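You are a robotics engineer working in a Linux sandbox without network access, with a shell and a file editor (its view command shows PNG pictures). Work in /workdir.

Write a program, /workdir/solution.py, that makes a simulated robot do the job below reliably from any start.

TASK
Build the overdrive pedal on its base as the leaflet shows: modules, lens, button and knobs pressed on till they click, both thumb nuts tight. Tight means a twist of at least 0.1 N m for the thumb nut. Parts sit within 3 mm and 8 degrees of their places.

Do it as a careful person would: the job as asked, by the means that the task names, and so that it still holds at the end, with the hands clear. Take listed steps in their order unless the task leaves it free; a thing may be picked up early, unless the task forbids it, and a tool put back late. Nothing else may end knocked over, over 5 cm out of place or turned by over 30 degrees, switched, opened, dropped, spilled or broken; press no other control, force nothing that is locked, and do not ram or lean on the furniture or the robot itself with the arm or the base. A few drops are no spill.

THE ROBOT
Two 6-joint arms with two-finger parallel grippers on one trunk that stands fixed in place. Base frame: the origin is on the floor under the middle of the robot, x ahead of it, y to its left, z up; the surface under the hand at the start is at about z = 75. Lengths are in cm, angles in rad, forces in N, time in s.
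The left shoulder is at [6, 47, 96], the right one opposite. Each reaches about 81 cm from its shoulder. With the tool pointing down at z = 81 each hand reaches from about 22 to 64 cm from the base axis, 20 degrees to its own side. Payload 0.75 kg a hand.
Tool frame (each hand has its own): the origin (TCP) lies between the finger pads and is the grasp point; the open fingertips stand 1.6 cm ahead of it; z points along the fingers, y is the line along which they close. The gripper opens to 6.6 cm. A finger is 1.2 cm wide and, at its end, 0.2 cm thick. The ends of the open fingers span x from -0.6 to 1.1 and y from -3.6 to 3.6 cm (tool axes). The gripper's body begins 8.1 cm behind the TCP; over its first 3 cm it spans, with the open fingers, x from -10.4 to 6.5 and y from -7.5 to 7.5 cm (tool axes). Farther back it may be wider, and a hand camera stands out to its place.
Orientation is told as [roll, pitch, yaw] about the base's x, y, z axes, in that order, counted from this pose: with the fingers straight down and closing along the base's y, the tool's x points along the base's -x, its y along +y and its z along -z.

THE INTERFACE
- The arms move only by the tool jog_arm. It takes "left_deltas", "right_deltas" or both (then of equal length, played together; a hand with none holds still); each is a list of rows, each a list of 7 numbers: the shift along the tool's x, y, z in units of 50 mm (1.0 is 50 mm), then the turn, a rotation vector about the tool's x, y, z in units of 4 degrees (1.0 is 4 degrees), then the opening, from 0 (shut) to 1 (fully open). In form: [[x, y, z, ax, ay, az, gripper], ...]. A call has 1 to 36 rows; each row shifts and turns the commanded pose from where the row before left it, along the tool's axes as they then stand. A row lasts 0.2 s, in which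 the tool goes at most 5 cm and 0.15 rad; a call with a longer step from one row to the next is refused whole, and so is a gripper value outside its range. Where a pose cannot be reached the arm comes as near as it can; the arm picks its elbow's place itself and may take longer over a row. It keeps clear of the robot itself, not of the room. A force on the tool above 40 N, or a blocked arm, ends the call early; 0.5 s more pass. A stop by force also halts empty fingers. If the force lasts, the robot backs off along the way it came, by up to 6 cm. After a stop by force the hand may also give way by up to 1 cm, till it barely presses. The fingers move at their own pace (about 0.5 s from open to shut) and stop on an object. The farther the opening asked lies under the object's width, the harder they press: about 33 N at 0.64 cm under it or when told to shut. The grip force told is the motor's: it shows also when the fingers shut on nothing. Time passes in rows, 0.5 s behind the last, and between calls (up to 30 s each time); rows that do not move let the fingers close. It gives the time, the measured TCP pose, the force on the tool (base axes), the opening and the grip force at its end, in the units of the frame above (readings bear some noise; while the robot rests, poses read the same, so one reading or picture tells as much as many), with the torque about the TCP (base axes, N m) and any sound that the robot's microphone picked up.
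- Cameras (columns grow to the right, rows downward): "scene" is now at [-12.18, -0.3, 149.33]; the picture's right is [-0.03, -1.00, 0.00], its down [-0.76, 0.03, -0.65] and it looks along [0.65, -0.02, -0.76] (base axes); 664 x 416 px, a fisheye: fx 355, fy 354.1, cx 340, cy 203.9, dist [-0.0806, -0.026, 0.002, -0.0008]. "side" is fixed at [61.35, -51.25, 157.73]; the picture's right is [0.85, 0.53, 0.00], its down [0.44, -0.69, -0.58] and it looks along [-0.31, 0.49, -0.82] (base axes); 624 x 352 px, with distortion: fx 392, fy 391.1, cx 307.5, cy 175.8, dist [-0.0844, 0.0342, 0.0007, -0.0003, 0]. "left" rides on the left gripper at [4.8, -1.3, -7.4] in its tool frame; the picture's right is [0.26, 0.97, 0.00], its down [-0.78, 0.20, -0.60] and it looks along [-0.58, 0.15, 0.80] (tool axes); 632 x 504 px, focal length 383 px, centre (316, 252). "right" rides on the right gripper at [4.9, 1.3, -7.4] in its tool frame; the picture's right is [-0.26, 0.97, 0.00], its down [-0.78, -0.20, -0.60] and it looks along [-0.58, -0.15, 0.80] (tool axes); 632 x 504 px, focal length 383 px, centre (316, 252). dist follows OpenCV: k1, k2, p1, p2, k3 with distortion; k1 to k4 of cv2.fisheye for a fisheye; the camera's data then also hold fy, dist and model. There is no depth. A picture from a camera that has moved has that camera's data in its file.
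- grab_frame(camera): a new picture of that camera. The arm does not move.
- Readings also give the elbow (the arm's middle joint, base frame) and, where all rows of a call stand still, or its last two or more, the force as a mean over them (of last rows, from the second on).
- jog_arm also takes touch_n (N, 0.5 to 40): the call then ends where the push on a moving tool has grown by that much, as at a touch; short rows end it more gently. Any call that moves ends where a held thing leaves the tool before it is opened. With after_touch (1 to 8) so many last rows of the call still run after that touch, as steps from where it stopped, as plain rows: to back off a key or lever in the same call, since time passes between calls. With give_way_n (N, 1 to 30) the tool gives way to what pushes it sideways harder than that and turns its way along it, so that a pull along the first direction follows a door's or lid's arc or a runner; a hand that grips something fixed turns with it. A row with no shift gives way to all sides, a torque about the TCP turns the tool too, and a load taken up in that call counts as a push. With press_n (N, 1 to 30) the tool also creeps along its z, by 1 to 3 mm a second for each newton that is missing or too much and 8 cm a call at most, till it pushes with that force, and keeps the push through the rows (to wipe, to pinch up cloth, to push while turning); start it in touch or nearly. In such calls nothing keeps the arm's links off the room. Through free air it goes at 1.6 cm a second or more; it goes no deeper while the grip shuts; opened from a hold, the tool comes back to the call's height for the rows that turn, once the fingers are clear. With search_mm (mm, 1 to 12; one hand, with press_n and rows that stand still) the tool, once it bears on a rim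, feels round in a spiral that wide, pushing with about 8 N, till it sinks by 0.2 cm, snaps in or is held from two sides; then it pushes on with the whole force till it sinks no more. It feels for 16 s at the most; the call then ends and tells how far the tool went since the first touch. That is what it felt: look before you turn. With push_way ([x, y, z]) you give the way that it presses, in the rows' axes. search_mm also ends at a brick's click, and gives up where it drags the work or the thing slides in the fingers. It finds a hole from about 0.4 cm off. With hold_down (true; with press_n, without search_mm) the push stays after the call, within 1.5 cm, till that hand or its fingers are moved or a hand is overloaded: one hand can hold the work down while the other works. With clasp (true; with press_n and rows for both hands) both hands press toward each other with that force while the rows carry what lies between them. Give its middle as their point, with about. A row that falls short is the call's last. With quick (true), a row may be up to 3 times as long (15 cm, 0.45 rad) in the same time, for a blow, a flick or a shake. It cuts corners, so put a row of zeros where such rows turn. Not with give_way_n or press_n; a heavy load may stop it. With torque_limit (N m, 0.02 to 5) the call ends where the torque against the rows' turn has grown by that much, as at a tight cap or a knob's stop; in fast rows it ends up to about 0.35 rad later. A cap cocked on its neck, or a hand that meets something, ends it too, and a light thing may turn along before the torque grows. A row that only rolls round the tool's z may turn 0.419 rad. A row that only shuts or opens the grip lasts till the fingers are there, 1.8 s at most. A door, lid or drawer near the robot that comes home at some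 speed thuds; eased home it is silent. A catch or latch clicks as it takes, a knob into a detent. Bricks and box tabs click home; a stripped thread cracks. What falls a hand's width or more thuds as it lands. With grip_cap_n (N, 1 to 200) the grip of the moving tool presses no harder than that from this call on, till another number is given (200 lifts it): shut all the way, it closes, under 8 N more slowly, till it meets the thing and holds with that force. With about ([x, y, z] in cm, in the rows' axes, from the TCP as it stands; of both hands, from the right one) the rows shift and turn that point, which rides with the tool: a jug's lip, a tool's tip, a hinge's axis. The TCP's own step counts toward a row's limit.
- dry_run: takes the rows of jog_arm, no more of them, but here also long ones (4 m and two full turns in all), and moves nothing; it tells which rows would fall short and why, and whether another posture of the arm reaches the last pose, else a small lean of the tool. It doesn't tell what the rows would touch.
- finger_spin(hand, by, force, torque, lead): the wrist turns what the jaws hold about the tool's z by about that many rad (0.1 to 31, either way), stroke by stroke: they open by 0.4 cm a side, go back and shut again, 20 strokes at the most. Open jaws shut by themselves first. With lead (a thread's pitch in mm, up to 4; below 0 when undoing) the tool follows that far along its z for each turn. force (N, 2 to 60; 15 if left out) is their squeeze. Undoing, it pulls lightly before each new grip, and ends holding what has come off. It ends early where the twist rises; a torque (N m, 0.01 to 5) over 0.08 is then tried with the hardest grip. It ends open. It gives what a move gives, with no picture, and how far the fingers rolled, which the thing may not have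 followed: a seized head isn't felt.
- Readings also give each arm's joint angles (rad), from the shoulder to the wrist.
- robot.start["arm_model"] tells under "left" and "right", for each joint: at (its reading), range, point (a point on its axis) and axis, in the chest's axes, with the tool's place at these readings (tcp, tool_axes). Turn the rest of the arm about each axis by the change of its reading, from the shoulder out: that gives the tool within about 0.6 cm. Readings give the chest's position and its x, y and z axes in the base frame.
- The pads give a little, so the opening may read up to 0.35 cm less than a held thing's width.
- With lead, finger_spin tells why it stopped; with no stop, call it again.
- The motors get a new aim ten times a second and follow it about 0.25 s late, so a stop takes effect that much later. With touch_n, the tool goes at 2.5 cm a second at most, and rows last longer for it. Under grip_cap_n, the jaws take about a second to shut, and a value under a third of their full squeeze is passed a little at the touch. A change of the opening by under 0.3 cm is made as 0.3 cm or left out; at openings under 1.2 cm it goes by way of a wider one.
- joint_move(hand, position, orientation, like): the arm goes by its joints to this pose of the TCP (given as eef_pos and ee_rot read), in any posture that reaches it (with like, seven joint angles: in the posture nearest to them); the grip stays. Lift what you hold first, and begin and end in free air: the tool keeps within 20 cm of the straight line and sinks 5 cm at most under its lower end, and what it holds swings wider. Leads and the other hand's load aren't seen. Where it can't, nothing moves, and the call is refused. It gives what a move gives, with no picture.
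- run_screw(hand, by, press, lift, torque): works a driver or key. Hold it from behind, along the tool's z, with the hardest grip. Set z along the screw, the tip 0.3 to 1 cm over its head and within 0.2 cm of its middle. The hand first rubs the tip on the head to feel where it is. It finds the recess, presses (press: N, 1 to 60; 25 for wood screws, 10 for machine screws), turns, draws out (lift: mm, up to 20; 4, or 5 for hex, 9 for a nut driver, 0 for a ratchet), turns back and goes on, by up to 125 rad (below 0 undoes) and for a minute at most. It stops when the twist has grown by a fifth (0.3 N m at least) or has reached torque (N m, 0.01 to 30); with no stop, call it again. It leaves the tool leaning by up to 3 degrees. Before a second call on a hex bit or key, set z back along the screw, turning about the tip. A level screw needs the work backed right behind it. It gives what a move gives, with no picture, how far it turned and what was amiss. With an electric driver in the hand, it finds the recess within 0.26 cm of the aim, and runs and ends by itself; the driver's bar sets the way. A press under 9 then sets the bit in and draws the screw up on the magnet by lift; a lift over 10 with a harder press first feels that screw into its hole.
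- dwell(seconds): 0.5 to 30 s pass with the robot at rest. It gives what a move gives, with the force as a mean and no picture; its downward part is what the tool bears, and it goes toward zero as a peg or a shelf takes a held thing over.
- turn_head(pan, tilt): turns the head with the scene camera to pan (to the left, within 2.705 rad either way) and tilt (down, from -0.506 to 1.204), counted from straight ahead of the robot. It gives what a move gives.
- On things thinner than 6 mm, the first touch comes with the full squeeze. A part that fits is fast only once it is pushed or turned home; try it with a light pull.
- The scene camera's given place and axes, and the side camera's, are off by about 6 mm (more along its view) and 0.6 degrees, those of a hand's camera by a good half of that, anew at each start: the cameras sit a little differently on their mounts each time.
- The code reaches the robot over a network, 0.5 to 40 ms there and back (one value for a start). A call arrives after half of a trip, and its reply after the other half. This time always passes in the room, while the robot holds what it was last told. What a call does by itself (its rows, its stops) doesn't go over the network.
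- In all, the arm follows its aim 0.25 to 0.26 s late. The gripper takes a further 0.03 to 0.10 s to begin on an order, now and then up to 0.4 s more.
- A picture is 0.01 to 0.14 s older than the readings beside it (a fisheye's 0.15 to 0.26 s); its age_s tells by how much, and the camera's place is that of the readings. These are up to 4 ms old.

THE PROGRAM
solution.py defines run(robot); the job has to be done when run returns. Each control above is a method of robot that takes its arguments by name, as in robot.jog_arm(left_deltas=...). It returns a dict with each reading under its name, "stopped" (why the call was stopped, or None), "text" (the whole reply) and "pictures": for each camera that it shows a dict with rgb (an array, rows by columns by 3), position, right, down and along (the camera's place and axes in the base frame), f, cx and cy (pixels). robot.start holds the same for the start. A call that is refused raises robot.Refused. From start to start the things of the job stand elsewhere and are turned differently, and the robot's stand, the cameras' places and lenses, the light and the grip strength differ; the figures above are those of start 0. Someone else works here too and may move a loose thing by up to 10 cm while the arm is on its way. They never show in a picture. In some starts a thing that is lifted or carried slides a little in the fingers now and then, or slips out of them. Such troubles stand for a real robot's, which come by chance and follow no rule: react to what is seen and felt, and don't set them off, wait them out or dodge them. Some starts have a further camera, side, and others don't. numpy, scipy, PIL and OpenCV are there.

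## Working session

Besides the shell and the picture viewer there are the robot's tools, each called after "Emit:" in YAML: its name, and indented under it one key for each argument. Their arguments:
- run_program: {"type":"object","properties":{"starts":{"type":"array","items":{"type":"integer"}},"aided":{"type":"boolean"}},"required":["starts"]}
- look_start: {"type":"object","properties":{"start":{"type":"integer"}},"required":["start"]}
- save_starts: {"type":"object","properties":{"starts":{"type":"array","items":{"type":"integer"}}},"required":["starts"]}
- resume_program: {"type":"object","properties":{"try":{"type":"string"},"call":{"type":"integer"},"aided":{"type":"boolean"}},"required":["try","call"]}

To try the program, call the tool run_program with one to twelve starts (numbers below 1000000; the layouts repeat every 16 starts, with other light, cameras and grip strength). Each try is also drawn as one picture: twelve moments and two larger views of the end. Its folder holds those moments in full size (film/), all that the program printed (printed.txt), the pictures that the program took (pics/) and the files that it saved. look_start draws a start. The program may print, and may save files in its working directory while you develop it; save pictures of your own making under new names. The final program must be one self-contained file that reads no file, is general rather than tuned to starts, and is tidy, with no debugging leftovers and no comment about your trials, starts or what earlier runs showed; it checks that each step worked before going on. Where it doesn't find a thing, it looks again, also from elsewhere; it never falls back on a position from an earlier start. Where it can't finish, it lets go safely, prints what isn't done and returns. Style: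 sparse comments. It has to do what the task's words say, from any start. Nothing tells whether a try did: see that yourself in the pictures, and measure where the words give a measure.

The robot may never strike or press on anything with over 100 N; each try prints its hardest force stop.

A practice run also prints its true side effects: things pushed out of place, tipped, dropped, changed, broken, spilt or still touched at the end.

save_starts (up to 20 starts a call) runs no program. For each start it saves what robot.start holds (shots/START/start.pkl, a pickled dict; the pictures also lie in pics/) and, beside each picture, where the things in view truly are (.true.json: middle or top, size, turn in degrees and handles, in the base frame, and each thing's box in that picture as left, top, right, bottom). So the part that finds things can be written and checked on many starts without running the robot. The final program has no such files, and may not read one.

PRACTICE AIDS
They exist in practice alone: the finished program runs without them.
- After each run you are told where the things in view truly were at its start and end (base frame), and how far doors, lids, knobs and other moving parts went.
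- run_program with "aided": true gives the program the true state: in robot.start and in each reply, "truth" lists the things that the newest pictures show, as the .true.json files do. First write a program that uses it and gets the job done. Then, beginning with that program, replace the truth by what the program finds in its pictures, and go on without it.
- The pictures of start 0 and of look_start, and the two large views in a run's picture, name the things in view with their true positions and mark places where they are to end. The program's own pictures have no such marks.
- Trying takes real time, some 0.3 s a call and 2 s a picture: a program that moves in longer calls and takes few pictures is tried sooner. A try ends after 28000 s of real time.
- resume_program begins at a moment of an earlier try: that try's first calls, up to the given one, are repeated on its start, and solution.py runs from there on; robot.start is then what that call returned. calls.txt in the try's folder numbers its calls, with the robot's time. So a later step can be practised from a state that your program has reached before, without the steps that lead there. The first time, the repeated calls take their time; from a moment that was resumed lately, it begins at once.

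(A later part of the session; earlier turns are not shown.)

```bash
cd /workdir; cat dev/src/f_find.py dev/src/g_plan.py
```

```text
# ---------------------------------------------------------------- finding the parts

# spots to look at: ahead of the pedal, out to the arm's side, and the camera's heading
TOURS = [[(-12, 3, 30), (-8, 14, 0), (-8, 25, 10), (-8, 37, 0), (5, 38, 0), (5, 30, 40), (5, 22, 0), (6, 12, 50), (3, 25, 90)],
         [(-17, 2, 60), (-17, 14, 30), (-17, 26, 0), (-14, 40, -30), (0, 44, -40), (11, 36, -50), (12, 26, 70), (12, 14, -30),
          (10, 3, 30), (0, 4, 70), (-3, 14, -60)]]


class Chart:
    """Top views of the bench: how much the pictures agree that a colour lies at some height over each spot."""
    CELL = 0.2

    def __init__(self, bench, views, height, names, hiding=()):
        self.frame = bench.base.pose @ turn(Z * np.pi / 2)
        self.grid = np.stack(np.meshgrid(np.arange(-24, 18, self.CELL), np.arange(-52, 52, self.CELL), [0], indexing="ij"), -1)[:, :, 0]
        self.points = apply(self.frame, self.grid)
        self.points[..., 2] = bench.surface(self.points) + height
        self.weight, sums = 0, dict.fromkeys(names, 0)
        for view in views:
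            small, back = view.cut((0, 0), view.size, 2), inv(view.pose)
            P = np.float32(apply(back, self.points))
            uv = small.pixel(P)
            weight = sample(small.map("clear"), uv) * ((uv > 1) & (uv < small.size - 2)).all(-1) * (P[..., 2] > 4)
            for thing in hiding:
                some = weight > 0
                weight[some] *= ~thing.shape.hides(apply(inv(thing.pose), view.pose[:3, 3]), apply(inv(thing.pose), self.points[some]))
            weight *= (20 / np.maximum(norm(P, axis=-1), 20)) ** 3
            self.weight = self.weight + weight
            sums = {name: total + weight * sample(small.map(name), uv) for name, total in sums.items()}
        self.votes = {name: total / (self.weight + 0.1) for name, total in sums.items()}

    def peaks(self, name, length, width, least, most):
        """Spots and headings at which a patch of this size stands out."""
        n = int((length / 2 + 1.2) / self.CELL)
        u, v = np.mgrid[-n:n + 1, -n:n + 1] * self.CELL
        yaws, scores = np.arange(0, np.pi, 0.8 / length if length > 3 else 4), []
        for yaw in yaws:
            out = np.maximum(abs(u * np.cos(yaw) + v * np.sin(yaw)) - length / 2, abs(v * np.cos(yaw) - u * np.sin(yaw)) - width / 2)
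            body, ring = out < -0.15, (out > 0.5) & (out < 1.1)
            scores.append(cv2.filter2D(self.votes[name], -1, body / body.sum() - 0.7 * ring / ring.sum()))
        score, near = np.max(scores, axis=0), int(width / self.CELL) * 2 + 1
        spots = np.argwhere((score == cv2.dilate(score, np.ones((near, near)))) & (score > least))
        return [(self.points[i, j], heading(self.frame) + yaws[np.argmax([s[i, j] for s in scores])])
                for i, j in sorted(spots, key=lambda spot: -score[tuple(spot)])[:most]]


class Finder(Bench):
    def surface(self, points):
        """The height of what a part at these spots rests on."""
        if self.mat is None:
            return self.level(MAT) + 0 * points[..., 2]
        p = apply(inv(self.mat.pose), points)[..., :2]
        on = ((p > self.mat.shape.low[0, :2]) & (p < self.mat.shape.high[0, :2])).all(-1)
        height, p = np.where(on, MAT, TABLE), abs(apply(inv(self.base.pose), points))
        for thing in self.fixed():
            if thing is self.base or thing.sort.big:
                x, y, z = thing.shape.high[0]
                top = z + thing.pose[2, 3] - self.level(0)
                height = np.where((p[..., 0] < x) & (p[..., 1] < y), np.maximum(height, top), height)
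        return self.level(height)

    def on_pedal(self, pose):
        return (abs(inv(self.base.pose) @ pose)[:2, 3] < (12, 4)).all()

    def find_mat(self, views):
        """Measures the mat, and sets out the zone behind it that the hands keep out of."""
        chart = Chart(self, views, 0, ["mat"])
        green = chart.votes["mat"] > 0.6
        xs, ys = chart.grid[green.sum(1) * Chart.CELL > 25, 0, 0], chart.grid[0, green.sum(0) * Chart.CELL > 8, 1]
        if len(xs) < 50 or len(ys) < 100:
            raise Trouble("the mat was not made out")
        near, far, right, left = xs.min() - 0.55, xs.max() + 0.55, ys.min() - 0.55, ys.max() + 0.55
        self.mat = Thing("mat", chart.frame, Shape("wood", 50).box((near, far), (right, left), (TABLE, MAT)))
        low, tall = ([(far + x, y, z) for x, z in side for y in (-70, 70)] for side in (
            [(0.2, TABLE), (0.2, 1.8), (25, 9.5), (25, TABLE)], [(5, TABLE), (15, 42), (30, 42), (30, TABLE)]))
        self.things += [self.mat, Thing("low clutter", chart.frame, Shape("white", 500).block(low)),
                        Thing("tall clutter", chart.frame, Shape("white", 500).block(tall)),
                        Thing("trunk", shift(*self.arms[0].shoulder * (1, 0, 1)), TRUNK)]
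        self.wall = np.inf
        log('mat', near, far, right, left)

    def best_views(self, views, centre, radius, most, thing=None):
        """Cuts from those views that show a spot best."""
        probes, ranks = centre + radius * 0.7 * np.array([0 * X, X, Y, -X, -Y, Z * 0.3]), []
        for view in views:
            P = apply(inv(view.pose), probes)
            share = view.shows(P).mean()
            share = share and view.shows(P, self.in_way(view, [thing]) if radius < 5 else ()).mean()
            ranks.append(share ** 3 / max(norm(P[0]), 15) * (share > 0.4))
        return [views[i].around(centre, radius + 1.2) for i in np.argsort(ranks)[::-1][:most] if ranks[i] > 0]

    def refit(self, shape, pose, views, sigma, reach=(5, 3), thing=None):
        """Fits one shape to several views, each of which may be a little off; gives the pose and how well it fits."""
        def place(x):
            return [inv(view.pose) @ shift(*x[6 + 3 * i:9 + 3 * i]) @ nudge(pose, x[:6]) for i, view in enumerate(views)]

        fit = Fit([(view, shape) for view in views], place, np.r_[sigma, np.repeat([view.doubt for view in views], 3)], reach,
                  hiding=lambda view: self.in_way(view, [thing]))
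        match = [view.scan(shape, view.pose @ T, 1)[0] for view, T in zip(views, fit.poses)]
        strain = (fit.x[6:] ** 2 / np.repeat([view.doubt for view in views], 3) ** 2).mean()
        score = np.average(np.add(fit.support, match), weights=np.add(fit.seen, 1e-6)) / 2 - 0.02 * min(strain, 5)
        return nudge(pose, fit.x[:6]), score

    def judge(self, kind, spot, views, yaw=None, reach=0.6, thing=None):
        """The best way in which a part of this kind could lie near a spot: its score and pose."""
        shape, results = kind.shape, []
        floors = set(self.surface(spot + 0.7 * np.array([X, Y, -X, -Y])))
        floors = {self.level(MAT), self.level(MAT + 1)} if kind.name == "board" else floors
        for (rest, period), floor in itertools.product(kind.rests, floors):
            if yaw is None or rest[2, 2] < 0.5:
                yaws = np.arange(0, period - 0.01, min(0.5 / shape.radius, 0.3))
            else:
                yaws = yaw + np.add.outer([0, np.pi], np.array([-0.4, 0, 0.4]) / shape.radius).ravel()
            guesses = [slide(views[:4], shape, shift(*spot[:2], floor) @ turn(Z * a) @ rest, reach) for a in yaws]
            results += sorted(guesses, key=lambda guess: -guess[0])[:1 + (period > 4)]
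        results.sort(key=lambda guess: -guess[0])
        best = -1, None
        for rough, pose in results[:4]:
            if rough > max(results[0][0] - 0.15, 0.3):
                pose, score = self.refit(shape, pose, views, [0.3, 0.3, 0.04, 0.01, 0.01, 0.15], thing=thing)
                score -= 0.04 * (pose[2, 2] < 0.5 and not kind.flips)
                log('   ', kind.name, pose[:3, 3], pose[2, :3].round(), rough, score) if VERBOSE else 0
                best = max(best, (score, pose), key=lambda guess: guess[0])
        return best

    def taken(self, point, but=None):
        return any(t is not but and t.kind not in ("mat", "low clutter") and t.pose is not None and t.holds(point, 0.25)
                   for t in self.things)

    def find(self, wanted, views):
        """Gives a pose to as many of these things as the views show."""
        for big in (True, False):
            kinds = [kind for kind in KINDS.values() if kind.big == big and any(t.kind == kind.name for t in wanted)]
            if not kinds:
                continue
            hiding = [t for t in self.things if t.kind == "cover" and t.pose is not None]
            chart = Chart(self, views, 0.7 + big, {kind.paint for kind in kinds} | {"knots"}, hiding)
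            found = []
            for kind in kinds:
                length, width = sorted(kind.size[:2], reverse=True)
                seeds = chart.peaks(kind.paint, length, width, 0.15, kind.count + 6 - 5 * big)
                if not big:
                    seeds += [s for s in chart.peaks("knots", 1.4, 1.4, 0.15, 60) if self.surface(s[0]) < self.level(MAT - 0.1)
                              and "spacer" in kind.name and all(norm(s[0] - p) > 0.5 for p, _ in seeds)]
                for spot, yaw in seeds:
                    cuts = [] if self.taken(spot) else self.best_views(views, spot, kind.shape.radius, 5)
                    if len(cuts) > 1:
                        found.append((*self.judge(kind, spot, cuts, yaw if length > 3 else None, 1.2), kind))
            for score, pose, kind in sorted(found, key=lambda f: -f[0]):
                thing = next((t for t in wanted if t.kind == kind.name and t.pose is None), None)
                free = pose is not None and not self.taken(apply(pose, kind.shape.middle))
                if free and score > 0.3: log('found' if thing and score > 0.62 else '  rival', kind.name, score, pose[:3, 3], pose[2, :3].round(1))
                if thing and score > 0.62 and free:
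                    thing.pose = pose

    def tour(self, arm, spots):
        views = [self.glance(arm, apply(self.base.pose, np.array([-y * arm.side, x, 0])), 26, hand_pose(-arm.side * yaw * DEG, -15 * DEG))
                 for x, y, yaw in spots]
        return [view for view in views if view]

    def search(self, things, tours):
        """Goes on tours till these things are found."""
        views = []
        for arm, spots in tours:
            if any(thing.pose is None for thing in things):
                views += self.tour(arm, spots)
                self.find([thing for thing in things if thing.pose is None], views)

    def seek(self, thing):
        """Looks for a part round where it last was, then all over the bench."""
        tours = [(arm, spots) for spots in TOURS for arm in self.arms]
        if thing.pose is not None:
            arm = min(self.arms, key=lambda arm: norm(arm.shoulder - thing.centre))
            y, x = apply(inv(self.base.pose), thing.centre)[:2] * (-arm.side, 1)
            tours.sort(key=lambda tour: tour[0] is not arm)
            tours.insert(0, (arm, [(x - 5, y, 0), (x + 2, y + 5, 0), (x + 2, y - 5, 40), (x, y, 80), (x - 3, y, -40)]))
        thing.pose, thing.step, thing.sort = None, None, KINDS[thing.kind]
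        self.search([thing], tours)
        if thing.pose is None:
            raise Trouble(f"a {thing.kind} was not found")

    def survey(self, views):
        for arm in sorted(self.arms, key=lambda arm: abs(arm.tool()[1, 3])):
            views += self.tour(arm, TOURS[0])
        self.find_mat(views)
        parts = [Thing(kind.name, None) for kind in KINDS.values() for _ in range(kind.count)]
        self.things += parts
        self.find(parts, views)
        self.search(parts, [(arm, spots) for spots in TOURS[::-1] for arm in self.arms])
        board = next(t for t in parts if t.kind == "board")
        if board.pose is not None:
            self.things.append(Thing("rails", board.pose, RAILS))
        chart = Chart(self, views, 0.3, ["wood"])
        for spot, _ in chart.peaks("wood", 0.6, 0.6, 0.3, 30):
            if not self.taken(spot) and (self.surface(spot + 1.2 * np.array([X, Y, -X, -Y])) > self.level(MAT - 0.1)).all():
                self.things.append(Thing("peg", shift(*spot), PEG))
                log('peg', spot)


# ---------------------------------------------------------------- choosing grips

PITCHES = np.arange(-180, 180, 7.5) * DEG


class Stop:
    """A pose at which a part is taken or left, and the grips (arm, place on the part, pitch) that can hold it there."""

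    def __init__(self, bench, thing, pose, rise, seated=False, toll=0.0):
        self.bench, self.thing, self.pose, self.rise, self.seated, self.toll = bench, thing, pose, rise, seated, toll
        kind = self.kind = thing.sort
        floor = apply(pose, np.vstack(kind.shape.corners))[:, 2].min() + (kind.rim if kind.big or bench.on_pedal(pose) else 0.22)
        self.ways, self.depths, self.known = {}, {}, {}
        variants = pose @ np.array(kind.same)
        for (g, (_, _, extra)), p in itertools.product(enumerate(kind.grips), range(len(PITCHES))):
            T = variants @ self.hand(g, p, 0)
            fit = (abs(T[:, 2, 1]) < 0.2) & (T[:, 2, 2] < -0.54)
            if not fit.any():
                continue
            tips = apply(T[fit.argmax()], np.array([[PAD - 0.5, 0, TIP], [PAD + 0.5, 0, TIP]]))
            most = min(0.65, (tips[:, 2].min() - floor) / -T[fit.argmax(), 2, 2])
            least = max(0.1 - 0.45 / (abs(np.tan(PITCHES[p])) + 1e-6), -0.2) if kind.round else -0.2
            for arm in bench.arms if most >= least else ():
                wrist = arm.wrist(T)
                stretch = np.maximum(norm(wrist, axis=1), norm(wrist + Z * rise, axis=1))
                facing = -(unit(T[:, :2, 0]) * unit(wrist[:, :2])).sum(1)
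                cost = ((np.arccos(np.clip(-T[:, 2, 2], -1, 1)) / ((20 if seated else 45) * DEG)) ** 2 + extra * (0.5 + seated)
                        + 0.3 * (1 - facing) ** 2 + 0.3 * np.maximum(stretch - 57, 0) ** 2 + 2 * max(0.3 - most, 0))
                good = np.flatnonzero(fit & (stretch < 58.9))
                if len(good):
                    self.ways[arm, g, p] = [(cost[i], variants[i]) for i in good[np.argsort(cost[good])]]
                    self.depths[arm, g, p] = most, least

    def hand(self, g, p, depth):
        """The tool's pose in the part's frame, with the fingertips this far past the grip's middle."""
        return self.kind.grips[g][0] @ turn(Y * (np.pi - PITCHES[p])) @ shift(-PAD, 0, depth - TIP)

    def best(self, grip):
        """The cost, the part's pose, the fingers' opening and their depth for the best hand pose with this grip."""
        if grip not in self.known:
            most, least = self.depths[grip]
            self.known[grip] = self.search(grip, most, 0) or self.search(grip, least, 3) or (np.inf,)
        return self.known[grip]

    def search(self, grip, depth, toll):
        arm, width, hand, found = grip[0], self.kind.grips[grip[1]][1], self.hand(*grip[1:], depth), None
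        if self.kind.big and apart(PALMS[arm.side], hand, self.kind.shape, np.eye(4), 1) < 0.5:
            return None
        skip = [self.thing] + [t for t in self.bench.things if t.kind == "low clutter" and (self.kind.big or t.holds(self.pose[:3, 3], 0))]
        for cost, pose in self.ways[grip]:
            T = pose @ hand
            cost += toll + 20 * max(arm.rough_joints(T)[1] - 1.07, 0) + 2 * sum(other is arm and norm(gap(P, T) * (1, 1, 1, 8, 8, 8)) < 3 for other, P in self.bench.failed)
            if found and cost >= found[0] or not all(arm.reaches(shift(0, 0, up) @ T, 59.2, 0.15) for up in (0, self.rise)):
                continue
            for spare, tight in [(0.3, 0)] if self.seated else [(0.6, 0), (0.3, 0.5)]:
                opening, room = min(width + 2 * spare, 6.6), 1.0
                for height in (0, 0.55, self.rise / 2 + 0.3, self.rise):
                    if room >= 0.1:
                        free = self.bench.room(arm, shift(0, 0, height) @ T, opening, skip=skip, limit=room)
                        room = room if height == 0 and free >= 0.1 else free
                total = cost + tight + 4 * max(0.7 - room, 0) ** 2
                if room >= 0.1 and not (found and found[0] <= total):
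                    found = total, pose, opening, depth
                if room > 0.4:
                    break
        return found


class Move:
    """Taking a part at one stop and leaving it at another."""

    def __init__(self, start, end, grip, cost):
        self.thing, self.arm, self.width = start.thing, grip[0], start.kind.grips[grip[1]][1]
        self.cost, self.seated, self.rise = cost, end.seated, start.rise
        _, self.source, self.opening, first = start.best(grip)
        _, self.target, self.release, second = end.best(grip)
        self.hold = inv(start.hand(*grip[1:], min(first, second)))


def first_move(start, ends, stages=()):
    """The first move of the cheapest way to one of the ends, with changes of grip at the stages; or None."""
    stops = [start, *ends, *stages]
    keys = list({grip: None for stop in stops for grip in stop.ways})
    costs = np.array([[stop.ways[grip][0][0] if grip in stop.ways else np.inf for grip in keys] for stop in stops])
    tolls, rows = np.array([[stop.toll] for stop in stops]), np.arange(len(stops))[:, None]
    while keys:
        # leave[n][s, k]: the least cost still to come when grip k leaves the part at stop s, with up to n more moves
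        leave, take = [np.where((rows > 0) & (rows <= len(ends)), costs + tolls, np.inf)], []
        for _ in range(3 * bool(stages)):
            take.append(costs + leave[-1].min(0))
            leave.append(np.where(rows > len(ends), costs + tolls + take[-1].min(1, keepdims=True), leave[0]))
        take.append(costs + leave[-1].min(0))
        total, s, path = take[-1][0].min(), 0, []
        if total > 40:
            break
        for n in reversed(range(len(take))):
            if not 0 < s <= len(ends):
                k = take[n][s].argmin()
                path += [(s, k), (s := leave[n][:, k].argmin(), k)]
        dearer = 0
        for s, k in path:
            if dearer < np.inf:
                cost = stops[s].best(keys[k])[0]
                dearer, costs[s, k] = dearer + cost - costs[s, k], cost
        if dearer < (0.3 if stages else 1e-6):
            return Move(start, stops[path[1][0]], keys[path[0][1]], total)
    return None


class Planner(Finder):
    def clearings(self, thing, near):
        """Spots with free room round them, level with a point; those next to it come first."""
        radius, spots = thing.shape.radius, []
        on_mat = near[2] > self.level(MAT - 0.1)
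        others = [t for t in self.things if t is not thing and t.pose is not None and not (on_mat and t is self.mat)]
        ring = (radius + 0.8) * np.array([X, Y, -X, -Y])
        for x, y in itertools.product(np.arange(-2.5, 12, 1.0), np.arange(-21, 21.1, 1.5)) if on_mat else itertools.product((-1, 1), range(-9, 10, 3)):
            p = near + (x, y, 0)
            if (abs(self.surface(p + ring) - p[2]) < 0.1).all():
                free = min(t.shape.distance(apply(inv(t.pose), p + [(0, 0, 0.2), (0, 0, 1.2)]), 7) for t in others) - radius
                if free > 1:
                    spots.append((np.hypot(x, y) + 3 * max(3 - free, 0), p))
        chosen = []
        for _, p in sorted(spots, key=lambda spot: spot[0]):
            if all(norm(p - other) > 4 for other in chosen):
                chosen.append(p)
        return chosen

    def stages(self, thing, rests):
        """Stops at which a part may be set down to be taken anew."""
        kind, stops = thing.sort, []
        for back, y, floor, count in ((7, 0, MAT, 3), (7, -19, MAT, 2), (7, 19, MAT, 2), (15, 0, TABLE, 2)):
            near = np.array([self.base.pose[0, 3] - back, y, self.level(floor)])
            for spot, (rest, period) in itertools.product(self.clearings(thing, near)[:count], rests):
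                toll = 3 + 1.5 * (floor == TABLE) + 2 * (kind.round and rest[2, 2] ** 2 < 0.5) + 0.15 * max(norm(spot - self.base.centre) - 18, 0)
                stops += [Stop(self, thing, shift(*spot) @ turn(Z * yaw) @ rest, 1.5, toll=toll) for yaw in np.arange(0, period - 0.01, np.pi / 6)]
        return stops

    def plan(self, thing, goal, rise):
        """The next move toward a part's place: straight there, to where it can be taken better, or of what is in its way."""
        start = Stop(self, thing, thing.pose, max(rise, 2) if norm(thing.pose[:2, 3] - goal[:2, 3]) < 1 else 2.5)
        ends, stages = [Stop(self, thing, goal, rise, True)], []
        move = first_move(start, ends)
        for rests, fair in ((thing.sort.rests[:1], 5), (thing.sort.rests[1:], 12)):
            if rests and not (move and move.cost < fair + 99 * thing.sort.big):
                stages += self.stages(thing, rests)
                move = first_move(start, ends, stages)
        near = [(apart(t.shape, t.pose, thing.shape, thing.pose, 6), t) for t in self.things
                if t.sort and t is not thing and t.pose is not None and not t.step]
        for distance, other in sorted(near, key=lambda pair: pair[0]):
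            if move is None and distance < 6:
                spots = [stop for stop in self.stages(other, other.sort.rests) if norm(stop.pose[:3, 3] - thing.centre) > 6 + thing.shape.radius]
                move = first_move(Stop(self, other, other.pose, 2.5), spots)
        if move is None:
            raise Trouble(f"no grip reaches the {thing.kind}")
        return move
```

```bash
cd /workdir; cat dev/src/h_work.py
```

```text
# ---------------------------------------------------------------- taking parts and setting them down

class Step:
    """A part's place: x along the pedal, the height of its underside, and the top of what it fits on."""

    def __init__(self, kind, x, z, top, carrier="base", over=None, halt=0.0):
        self.kind, self.x, self.z, self.carrier, self.halt = kind, x, z, carrier, halt
        self.entry, self.rise = top - z, (over or top) - z + 1.2
        self.clicks = carrier != "base"


STEPS = [*(Step("long spacer", x, 0, POST_TOP) for x in POSTS),
         Step("battery", 0, 0, 0.54),
         Step("board", 0, BOARD_Z, POST_TOP),
         *(Step(paint + " module", x, BOARD_Z + 0.16, BOARD_Z + 0.46, "board", halt=0.1) for paint, x in SOCKETS.items()),
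         *(Step("short spacer", x, BOARD_Z + 0.16, POST_TOP) for x in POSTS),
         Step("cover", 0, 0, 1.6, over=BOARD_Z + 3.78),
         *(Step("nut", x, COVER_TOP, POST_TOP, halt=0.5) for x in POSTS),
         Step("button", SWITCH, BOARD_Z + 3.0, BOARD_Z + 3.78, "board", halt=0.1),
         Step("lens", LAMP, COVER_TOP, 4.57, "cover", halt=0.1),
         *(Step("knob", x, COVER_TOP + 0.14, BOARD_Z + 3.37, "board", halt=0.15) for x in POTS)]


class Worker(Planner):
    def place_of(self, step):
        return self.base.pose @ shift(step.x, 0, step.z - KINDS[step.kind].foot)

    def sight(self, arm, thing):
        """Measures a lying part anew, from close by."""
        kind, view = thing.sort, self.look(arm)
        self.anchor(arm, view, False)
        cut = view.around(thing.centre, kind.shape.radius + 1)
        cut.doubt = 0.06
        _, pose = slide([cut], kind.shape, thing.pose, 0.5)
        upright = kind.round and abs(pose[2, 2]) > 0.9
        pose, score = self.refit(kind.shape, pose, [cut], [0.3, 0.3, 0.03, 0.005, 0.005, 1e-4 if upright else 0.1], thing=thing)
        log('  sight', thing.kind, score, gap(thing.pose, pose) * np.repeat((10, 1 / DEG), 3), view.doubt)
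        if score < 0.5:
            raise Lost(thing)
        thing.pose = pose

    def slid(self, arm, views):
        """Searches widely for a part that has slid in the fingers; gives its likeliest pose in the hand."""
        thing, tool = arm.held, arm.tool()
        pad, guesses = apply(tool, np.array([PAD, 0, TIP - 0.4])), []
        cuts = [view.around(thing.centre, thing.shape.radius + 2) for view in views]
        for angle in np.arange(-5, 6) * min(0.1, 0.4 / thing.shape.radius):
            pose = shift(*pad) @ turn(tool[:3, 1] * angle) @ shift(*-pad) @ thing.pose
            score, pose = slide(cuts, thing.shape, pose, 1.3 if thing.sort.big else 0.9, tool[:3, [0, 2]].T, 0.1)
            guesses.append((score - 0.1 * abs(angle), pose))
        score, pose = max(guesses, key=lambda guess: guess[0])
        log('  REGAUGE', thing.kind, score, gap(arm.hold, inv(tool) @ pose) * np.repeat((10, 1 / DEG), 3), where(thing))
        return inv(tool) @ pose

    def gauge(self, arm, view, slack=1.0):
        """Measures how the part sits in the fingers."""
        thing, back = arm.held, inv(arm.mount)
        cut = view.around(thing.centre, thing.shape.radius + 2)

        def attempt(hold, slack):
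            sigma = np.array([0.12, 0.03, 0.08, 0.008, 0.02, 0.008]) * slack
            fit = Fit([(cut, thing.shape)], lambda x: [back @ nudge(hold, x)], sigma, (8, 4, 3))
            log('  gauge', thing.kind, fit.support[0], fit.seen[0], fit.x * np.repeat((10, 1 / DEG), 3), 'width', arm.width)
            return fit.merit, fit.seen[0], nudge(hold, fit.x)

        merit, seen, hold = attempt(arm.hold, slack)
        if merit < 0.62 and seen > 12:
            other = attempt(self.slid(arm, [view]), 2)
            merit, seen, hold = other if other[0] > merit + 0.08 else (merit, seen, hold)
        if merit > 0.45:
            arm.hold, thing.pose = hold, arm.tool() @ hold

    def take(self, move):
        arm, thing, hand = move.arm, move.thing, inv(move.hold)
        thing.pose, self.trying = move.source, (arm, move.source @ hand)
        self.park(self.other(arm))
        self.travel(arm, shift(0, 0, max(move.rise, 3)) @ thing.pose @ hand, move.opening)
        for height in (1.4, 0):
            self.sight(arm, thing)
            arm.line(shift(0, 0, height) @ thing.pose @ hand, 1.0)
        arm.settle(thing.pose @ hand)
        log('  at grip', gap(arm.tool(), thing.pose @ hand) * np.repeat((10, 1 / DEG), 3))
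        arm.grip(0)
        log('  gripped', arm.width, move.width, arm.reply[arm.name + '_grasp_force'], gap(arm.tool(), thing.pose @ hand) * np.repeat((10, 1 / DEG), 3))
        if not -0.35 < arm.width - move.width < 0.2:
            self.let_go(arm, move.opening, move.rise)
            raise Trouble(f"the {thing.kind} was not caught")
        arm.held, arm.hold, arm.clasp = thing, inv(arm.tool()) @ thing.pose, arm.width
        arm.hold[1, 3] = move.hold[1, 3]
        move.source = thing.pose
        arm.line(shift(0, 0, move.rise - 0.5) @ arm.tool(), 0.7)
        self.gauge(arm, self.look(arm))

    def let_go(self, arm, opening, rise):
        arm.held = None
        arm.grip(opening)
        arm.line(shift(0, 0, rise) @ arm.tool(), 1.0)

    def set_down(self, arm, pose, opening):
        self.trying = arm, pose @ inv(arm.hold)
        self.travel(arm, shift(0, 0, 1.5) @ pose @ inv(arm.hold))
        view = self.look(arm)
        self.anchor(arm, view, False)
        self.gauge(arm, view, 0.5)
        T = shift(0, 0, -0.05) @ pose @ inv(arm.hold)
        arm.line(T, 0.4)
        arm.settle(T, 0.08, 2)
        log('  set down', gap(arm.tool(), T) * np.repeat((10, 1 / DEG), 3))
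        arm.held.pose = shift(*arm.held.pose[:2, 3] - pose[:2, 3], 0) @ pose
        self.let_go(arm, opening, 3)

    def fetch(self, step):
        """Takes a part of the step's kind in such a way that it can be brought to its place."""
        thing = min((t for t in self.things if t.kind == step.kind and not t.step),
                    key=lambda t: np.inf if t.pose is None else norm(t.centre - self.place_of(step)[:3, 3]))
        if thing.pose is None:
            self.seek(thing)
        for _ in range(7):
            move = self.move = self.plan(thing, self.place_of(step), step.rise)
            log('move', move.thing.kind, move.arm.name, 'final' if move.seated else 'stage', move.cost, describe(move), where(move.thing))
            self.take(move)
            if move.seated:
                return move
            self.set_down(move.arm, move.target, move.release)
        raise Trouble(f"the {thing.kind} could not be taken the right way")
```

```bash
cd /workdir; cat dev/src/i_build.py
```

```text
# ---------------------------------------------------------------- putting parts in their places

# where to try next, in cm from the measured place, when a part does not go in
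TRIALS = [np.zeros(3)] * 4 + [r * np.array([np.cos(a), np.sin(a), 0])
                              for r, n, first in ((0.08, 4, 0), (0.15, 6, 0.5)) for a in first + np.arange(n) * 2 * np.pi / n]
LEANS = np.array([0, 15, 20, 25, 30, 35, 40]) * DEG


class Builder(Worker):
    def watch(self, arm, target):
        """Brings the free hand's camera to where it sees the held part and its place from the side."""
        watcher, thing, ranks = self.other(arm), arm.held, []
        pose = shift(0, 0, self.step.entry) @ target
        centre, hand = apply(pose, thing.shape.middle) - Z, pose @ inv(arm.hold)
        ray = unit(centre - (hand @ arm.mount)[:3, 3])
        pedal = np.vstack([apply(t.pose, t.shape.points[::7]) for t in self.fixed()])
        for yaw, pitch, distance in itertools.product(np.arange(-40, 141, 15) * DEG, (20 * DEG, 35 * DEG), (17, 21, 26)):
            T = self.viewpoint(watcher, centre, distance, hand_pose(-watcher.side * yaw, pitch), 25 * DEG)
            if watcher.reaches(T, 57.5):
                eye = T @ watcher.mount
                screens = [(shape, inv(eye) @ P, 0.2) for shape, P in watcher.pieces(T, 6.6)[1:] + arm.pieces(hand, arm.width)]
                view = View(np.zeros((504, 632, 3)), 383, np.array([316, 252]), eye, screens, None)
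                part = view.shows(apply(inv(eye) @ pose, thing.shape.points[::5]), self.in_way(view, [thing])).mean()
                across = norm(np.cross(ray, unit(centre - eye[:3, 3])))
                ranks.append((part * view.shows(apply(inv(eye), pedal)).mean() * across / distance, T))
        for rank, T in sorted(ranks, key=lambda rank: -rank[0]):
            here, gaps = arm.q, []
            for arm.q in (arm.joints(target @ inv(arm.hold)), here):
                gaps.append(self.between(watcher, T, 6.6))
            if min(gaps) >= 0.5 and self.room(watcher, T, 6.6) >= 1.5 and (path := self.route(watcher, T, 6.6)):
                watcher.opening, watcher.trim, watcher.anchored = 6.6, np.eye(4), False
                if not watcher.follow(path):
                    log('  watcher at', T[:3, 3], np.arctan2(-T[1, 0], -T[0, 0]) / DEG, -np.arcsin(T[2, 0]) / DEG, rank * 100)
                    return watcher
        return None

    def locate(self, arm, loose=1.0):
        """Measures where the held part is on what is to carry it, from both hands' pictures."""
        thing, fixed = arm.held, self.fixed()
        arms = [arm, self.watcher] if self.watcher else [arm]
        views = [self.look(a) for a in arms]
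        bodies = [(NEST, self.base.pose, "nest"), (PLATE, self.base.pose, "base")] + [
            (t.shape, t.pose, t.kind if t.sort.big else t.step.carrier) for t in fixed if t.step]
        free = sorted({owner for _, _, owner in bodies} - {self.step.carrier})
        play, pedal = np.array([0.04, 0.04, 0.02, 0.01, 0.002, 0.003]), inv(self.base.pose)
        terms = [(view, shape) for view in views for shape in [thing.shape] + [body[0] for body in bodies]]

        def attempt(hold, loose):
            doubts = [np.linalg.cholesky(self.calibration.doubt(a)) for a in arms]
            slack = np.array([0.05, 0.015, 0.04, 0.003, 0.01, 0.003]) * loose

            def cameras(x):
                return [self.base.pose @ inv(twist(doubt @ y)) @ pedal @ view.pose
                        for view, doubt, y in zip(views, doubts, x[6:].reshape(-1, 6))]

            def place(x):
                eyes = cameras(x)
                moves = {owner: self.base.pose @ twist(y * play) @ pedal for owner, y in zip(free, x.reshape(-1, 6)[1 + len(arms):])}
                poses = [eyes[0] @ inv(arm.mount) @ nudge(hold, x[:6] * slack)]
                poses += [moves.get(owner, np.eye(4)) @ pose for _, pose, owner in bodies]
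                return [back @ pose for back in map(inv, eyes) for pose in poses]

            fit = Fit(terms, place, np.ones(6 * (1 + len(arms) + len(free))), (10, 6, 4, 3) if loose > 1 else (8, 4, 3),
                      hiding=lambda view: self.in_way(view, fixed + [thing]), faith=0.4)
            support, seen = fit.support[::len(bodies) + 1], fit.seen[::len(bodies) + 1]
            log('  locate', np.round(support, 2), np.round(seen), fit.merit, np.round(np.reshape(fit.seen, (len(arms), -1))[:, 1:].sum(1)),
                'moved', gap(thing.pose, cameras(fit.x)[0] @ inv(arm.mount) @ nudge(hold, fit.x[:6] * slack))[:3] * 10, 'hold', fit.x[:6] * slack * np.repeat((10, 1 / DEG), 3))
            return np.average(support, weights=seen) if sum(seen) > 12 else 1, nudge(hold, fit.x[:6] * slack), cameras(fit.x)

        def adopt(eyes):
            for a, view, eye in zip(arms, views, eyes):
                view.pose = eye
                self.trim(a, eye)

        merit, hold, eyes = attempt(arm.hold, loose)
        if merit < 0.58:
            adopt(eyes)
            other = attempt(self.slid(arm, views), 4)
            merit, hold, eyes = other if other[0] > merit + 0.08 else (merit, hold, eyes)
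        if merit < 0.28:
            raise Trouble(f"the {thing.kind} is not seen in the fingers")
        arm.hold = hold
        adopt(eyes)

    def pecks(self, arm, target, entry):
        """Tries to lower the held part over its pins, allowing for earlier misses; yields whenever it is past their tips."""
        thing, lead = arm.held, np.zeros(6)
        spots = np.array([(x, 0, 0) for x in POSTS]) * thing.sort.big
        aside = 0.18 * unit(np.cross(Z, target[:3, 3] - arm.shoulder))
        for n, trial in enumerate(TRIALS):
            goal = shift(*trial + Z * entry) @ target
            T = nudge(goal, lead) @ inv(arm.hold)
            way = [shift(0, 0, max((apply(goal, spots) - apply(thing.pose, spots))[:, 2].max() + 0.5, 0)) @ arm.tool(),
                   shift(*aside + Z * 0.65) @ T, *(shift(0, 0, height) @ T for height in (0.45, 0.2, -0.4))]
            arm.follow([arm.joints(P) for P in way], 0.12, free=False)
            self.locate(arm)
            log('   PECK', trial[:2] * 10, lead[[0, 1, 2, 5]] * (10, 10, 10, 1 / DEG), gap(shift(0, 0, entry) @ target, thing.pose) * np.repeat((10, 1 / DEG), 3), where(thing), arm.force)
            miss = gap(goal, thing.pose) + np.r_[Z * (0.4 - max(arm.force[2] - 1, 0) / 13), 0, 0, 0]
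            lead -= np.clip(miss, -0.4, 0.4) * (1, 1, 0.7, 0, 0, thing.sort.big) * max(0.9 / (1 + 0.6 * n), 0.4)
            if (apply(thing.pose, spots) - apply(target, spots))[:, 2].max() < entry - 0.12:
                yield

    def tucks(self, arm, target, entry):
        """Tries to set a box into its frame: one corner goes in first and is drawn to the walls, then the box is levelled."""
        thing = arm.held
        size, centre = thing.sort.size[:2], target[:3, 3] + Z * thing.sort.foot
        sides = target[:3, :2] * size / 2

        def pose(signs, outward, height, tilt):
            ways = unit(sides.T) * np.array(signs)[:, None]
            corner = centre + sides @ signs
            tipped = turn(np.cross(Z, (tilt / size) @ ways))
            return shift(*corner + outward * ways.sum(0) + Z * height) @ tipped @ shift(*-corner) @ target @ inv(arm.hold)

        corners = [signs for signs in itertools.product((1, -1), repeat=2) if arm.reaches(pose(signs, 0, entry, 0.3), 59.5)]
        corners.sort(key=lambda signs: arm.stretch(pose(signs, 0, entry, 0.3)))
        for signs, draw in zip((corners[:1] * 2 + corners) * 2, itertools.cycle((0.16, 0.1, 0.22))):
            if (low := target[2, 3] + entry + 0.4 - thing.pose[2, 3]) > 0:
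                arm.line(shift(0, 0, low) @ arm.tool(), 0.3, free=False)
            arm.line(pose(signs, -0.15, entry + 0.4, 0.3), 0.5)
            self.locate(arm)
            log('   above', gap(pose(signs, -0.15, entry + 0.4, 0.3), arm.tool()) * np.repeat((10, 1 / DEG), 3), where(thing), signs)
            dip = pose(signs, -0.15, entry - 0.22, 0.3)
            arm.line(dip, 0.15, free=False)
            log('   dip', gap(dip, arm.tool())[:3] * 10, arm.force)
            level = entry - 0.22 + np.clip(gap(arm.tool(), dip)[2], -0.2, 0.1)
            way = [(-0.1, level, 0.3), (draw, level, 0.3),
                   *((draw, level - 0.1, tilt) for tilt in (0.25, 0.2, 0.15, 0.1, 0.05, 0)), (0.08, level - 0.2, 0)]
            arm.follow([arm.joints(pose(signs, *point)) for point in way], 0.15, free=False)
            self.locate(arm)
            log('   TUCK', gap(shift(0, 0, entry) @ target, thing.pose) * np.repeat((10, 1 / DEG), 3), where(thing), arm.force)
            if thing.pose[2, 3] - target[2, 3] < entry - 0.05 and lean(inv(target) @ thing.pose) < 0.12 / size.max() + 0.03:
                yield

    def lower(self, arm, target, height):
        """Lets the held part down along its guides, to a height over its place; where it sticks, it is eased to and fro."""
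        inward = unit((arm.shoulder - target[:3, 3]) * (1, 1, 0))
        for ease in (0.04, 0.16, 0.28, -0.06, 0.1):
            T = shift(*inward * ease + Z * height) @ target @ inv(arm.hold)
            left = gap(T, arm.tool())[2]
            if ease != 0.04:
                arm.line(shift(0, 0, left + 0.3) @ T, 0.25, free=False)
            while left > 0.12:
                before, goal = left, max(left - 0.8, -0.05)
                arm.line(shift(0, 0, goal) @ T, 0.25, free=False)
                left = gap(T, arm.tool())[2]
                log('   lower', ease, gap(target, arm.held.pose) * np.repeat((10, 1 / DEG), 3), arm.force)
                if left - goal > 0.6 * (before - goal) or arm.force[2] > 7:
                    break
            if left < 0.25:
                return

    def press(self, arm, most):
        """Pushes down harder and harder, till something clicks."""
        force, gain, before = 0, 1.2, arm.tool()
        for goal in (most / 3, most * 2 / 3, most * 0.87, most):
            if not arm.clicked and before[2, 3] - arm.tool()[2, 3] < 0.7:
                forces = np.linspace(force, goal / gain, 4)
                force = forces[-1]
                stopped = arm.push([*forces[1:], force])
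                log('   push', force, gap(before, arm.tool()) * np.repeat((10, 1 / DEG), 3), arm.force, stopped, arm.clicked)
                if stopped:
                    break
                gain = np.clip((gain + arm.force[2] / force) / 2, 0.8, 1.6) if goal > 13 else gain
        arm.relax()

    def thumb(self, arm, thing):
        """Presses on a part's top with the shut fingertips."""
        T = arm.tool()
        tip = np.array([PAD - np.clip(T[2, 0] * 4, -0.4, 0.4), 0, TIP])
        T = shift(*thing.centre + Z * thing.sort.size[2] / 2 - apply(T, tip)) @ T
        arm.grip(0)
        arm.settle(shift(0, 0, 0.4) @ T, 0.1, 3)
        arm.line(shift(0, 0, -0.1) @ T, 0.15, free=False)
        self.press(arm, 35)
        arm.line(shift(0, 0, 2) @ T, 0.7)

    def stance(self, arm, target):
        """How far the hand can turn each way round a nut, its pose as a function of that turn, and its pitch."""
        out, best = np.arctan2(*(target[:3, 3] - arm.shoulder)[1::-1]), (0, None, 0)
        for pitch in LEANS:
            def pose(angle, height=0.0, pitch=pitch):
                return (shift(*target[:3, 3] + Z * (height + 0.45 * np.sin(pitch))) @ hand_pose(out - angle, pitch)
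                        @ shift(-PAD * (0.3 if pitch == 0 else 1), 0, 0.3 - TIP))

            span = 0
            while span < 2.5 and all(arm.reaches(pose(a, 0.5), 58.5 if pitch else 59.2) for a in (span + 0.1, -span - 0.1)):
                span += 0.1
            best = max(best, (span, pose, pitch), key=lambda stance: stance[0])
            if span > 1.15:
                break
        if best[0] < 0.3:
            raise Trouble("a nut is out of reach")
        return best

    def screw(self, thing):
        """Runs a nut down its post, stroke by stroke, till it is tight."""
        arm = min(self.arms, key=lambda arm: norm(arm.shoulder - thing.centre))
        span, pose, pitch = self.stance(arm, thing.pose)
        log('   stance', span, pitch / DEG)

        def swing(first, last, height, pace, **options):
            if pitch:
                return arm.follow([arm.joints(pose(a, height)) for a in np.linspace(first, last, 12)[1:]], 4 * pace, False, **options)
            return arm.roll(last - first, pace, **options)

        def stroke(reach, pace, torque):
            nonlocal angle, turned
            height = max(0.5 - 0.013 * turned, 0)
            swing(angle, -reach, height, 0.4)
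            arm.settle(pose(-reach, height), 0.15, 3)
            start = arm.tool()
            arm.grip(0)
            caught = -0.3 < arm.width - 1.67 < 0.15
            if caught and not pitch and turned < 12:
                arm.push([4, 7])
            stopped = caught and swing(-reach, reach, height - 0.2, pace, torque_limit=torque)
            angle = reach if caught and not stopped else wrap(-gap(start, arm.tool())[5] - reach)
            turned += angle + reach
            log('   stroke', turned, stopped, gap(pose(-reach, height), start)[:3] * 10, gap(pose(angle, height), arm.tool())[:3] * 10, arm.force, arm.torque, (arm.aim - arm.q)[5] * 1e3, arm.width, where(thing))
            arm.grip(2.6)
            if not caught:
                arm.line(shift(0, 0, 2.5) @ arm.tool(), 1.0)
                self.verify(thing, thing.step, [arm], height)
                raise Trouble("a nut was not caught")
            return stopped

        self.park(self.other(arm))
        self.travel(arm, pose(0, 2), 2.6)
        self.anchor(arm, self.look(arm), False)
        arm.line(pose(0, 0.5), 0.5)
        angle = turned = 0
        while turned < 11 * 2 * np.pi:
            if stroke(span, 0.25, 0.09):
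                stroke(0.25, 0.04, 0.2)
                if stroke(0.3, 0.04, 0.11):
                    arm.line(shift(0, 0, 2.5) @ arm.tool(), 1.0)
                    return
        raise Trouble("a nut did not get tight")

    def insert(self, arm, target):
        """Brings the held part down onto its seat, and presses it if it is to click."""
        step, thing = self.step, arm.held
        self.locate(arm, 3)
        for height in (step.rise - 0.7, step.entry + 1.0) if step.kind == "cover" else (step.entry + 0.5,):
            log('   near', gap(target, thing.pose) * np.repeat((10, 1 / DEG), 3), where(thing))
            arm.line(shift(0, 0, height) @ target @ inv(arm.hold), 0.3)
            self.locate(arm)
        for _ in (self.pecks if thing.sort.round or thing.sort.big else self.tucks)(arm, target, step.entry):
            self.lower(arm, target, step.halt)
            self.locate(arm)
            log('   down', gap(target, thing.pose) * np.repeat((10, 1 / DEG), 3), where(thing), arm.force)
            if step.clicks and thing.pose[2, 3] - target[2, 3] < step.halt + 0.3:
                self.press(arm, 28)
                if arm.clicked:
                    return
                self.locate(arm, 3)
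                log('   pressed', gap(target, thing.pose) * np.repeat((10, 1 / DEG), 3), where(thing), arm.force)
            if thing.pose[2, 3] - target[2, 3] < min(step.halt + 0.25, step.entry - 0.07):
                return
        raise Trouble(f"the {thing.kind} did not go in")

    def verify(self, thing, step, arms, height):
        """Makes sure that a part which was let go of sits in its place."""
        views, target, thing.step = [], thing.pose, None
        for arm in arms:
            view = self.look(arm)
            self.anchor(arm, view, False)
            views.append(view.around(thing.centre, thing.shape.radius + 1.5))
        halted = shift(0, 0, height) @ target
        sigma = [0.15, 0.15, 0.25, 0.03, 0.03, 1e-4 if thing.sort.round else 0.03]
        pose, score = self.refit(thing.shape, halted, views, sigma, (8, 4, 3), thing)
        off = norm(apply(pose, thing.shape.points) - apply(halted, thing.shape.points), axis=1).max()
        log('   verify', score, off * 10, gap(halted, pose) * np.repeat((10, 1 / DEG), 3), [v.doubt for v in views], where(thing))
        if score < 0.35:
            raise Lost(thing)
        if off > 0.35 + step.halt:
            thing.pose = pose
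            raise Trouble(f"the {thing.kind} is not in its place")
        thing.step = step

    def mount(self, step, move):
        arm, target = move.arm, move.target
        thing, arm.clicked = arm.held, False
        self.trying = arm, target @ inv(move.hold)
        self.travel(arm, shift(0, 0, step.rise) @ target @ inv(arm.hold))
        self.watcher = self.watch(arm, target)
        self.insert(arm, target)
        height = thing.pose[2, 3] - target[2, 3]
        self.let_go(arm, move.release, max(step.rise, 2.2))
        thing.pose = target
        if step.clicks and not arm.clicked and (height > 0.12 or not thing.sort.flips):
            self.thumb(arm, thing)
        if step.clicks and not arm.clicked:
            if "module" in thing.kind:
                thing.sort, thing.pose = thing.sort.oriented, self.place_of(step) @ turn(X * np.pi)
            self.trying = None
            raise Trouble(f"the {thing.kind} did not click")
        if step.clicks:
            thing.step = step
        else:
            self.verify(thing, step, [a for a in (arm, self.watcher) if a], step.halt)
        log('   DONE', thing.kind, where(thing))

    def free_hands(self):
        """Puts down what the hands hold, and lifts them clear."""
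        for arm in self.arms:
            if arm.held:
                move, thing = self.move, arm.held
                if self.on_pedal(thing.pose) and (low := self.place_of(self.step)[2, 3] + self.step.rise - thing.pose[2, 3]) > 0:
                    arm.line(shift(0, 0, low) @ arm.tool(), 0.5, free=False)
                self.set_down(arm, *((move.target, move.release) if self.on_pedal(move.source) else (move.source, move.opening)))
            elif self.room(arm, arm.tool(), arm.width) < 1:
                self.let_go(arm, max(arm.opening, arm.width), 3)

    def persist(self, task, tries):
        """Works at a task till it is done; after trouble, the hands are freed and a part that went missing is sought."""
        lost = None
        for left in reversed(range(tries)):
            try:
                self.free_hands()
                if lost:
                    thing, lost = lost, None
                    self.seek(thing)
                return task()
            except Exception as trouble:
                log('TROUBLE', trouble, '' if isinstance(trouble, Trouble) else traceback.format_exc())
                if not left:
                    raise Trouble(str(trouble)) from trouble
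                if isinstance(trouble, Lost):
                    lost = trouble.thing
                elif self.trying:
                    self.failed.append(self.trying)
                self.trying = None

    def get_ready(self):
        self.base, self.calibration, self.mat, self.things = None, None, None, []
        self.survey(self.calibrate())

    def carry_out(self, step):
        self.step = step
        if not any(thing.step is step for thing in self.things):
            self.mount(step, self.fetch(step))
        if step.kind == "nut":
            self.screw(next(thing for thing in self.things if thing.step is step))

    def stand_clear(self):
        for arm in self.arms:
            self.park(arm)


def run(robot):
    builder, steps = Builder(robot), list(STEPS)
    try:
        builder.persist(builder.get_ready, 3)
        while steps:
            builder.persist(lambda: builder.carry_out(steps[0]), 12)
            steps.pop(0)
        print("The pedal is built.")
    except Trouble as trouble:
        print(f"Stopped: {trouble}. Not done: {', '.join(step.kind for step in steps)}.")
    try:
        builder.persist(builder.stand_clear, 3)
    except Trouble as trouble:
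        print(f"The hands are not clear: {trouble}.")
```

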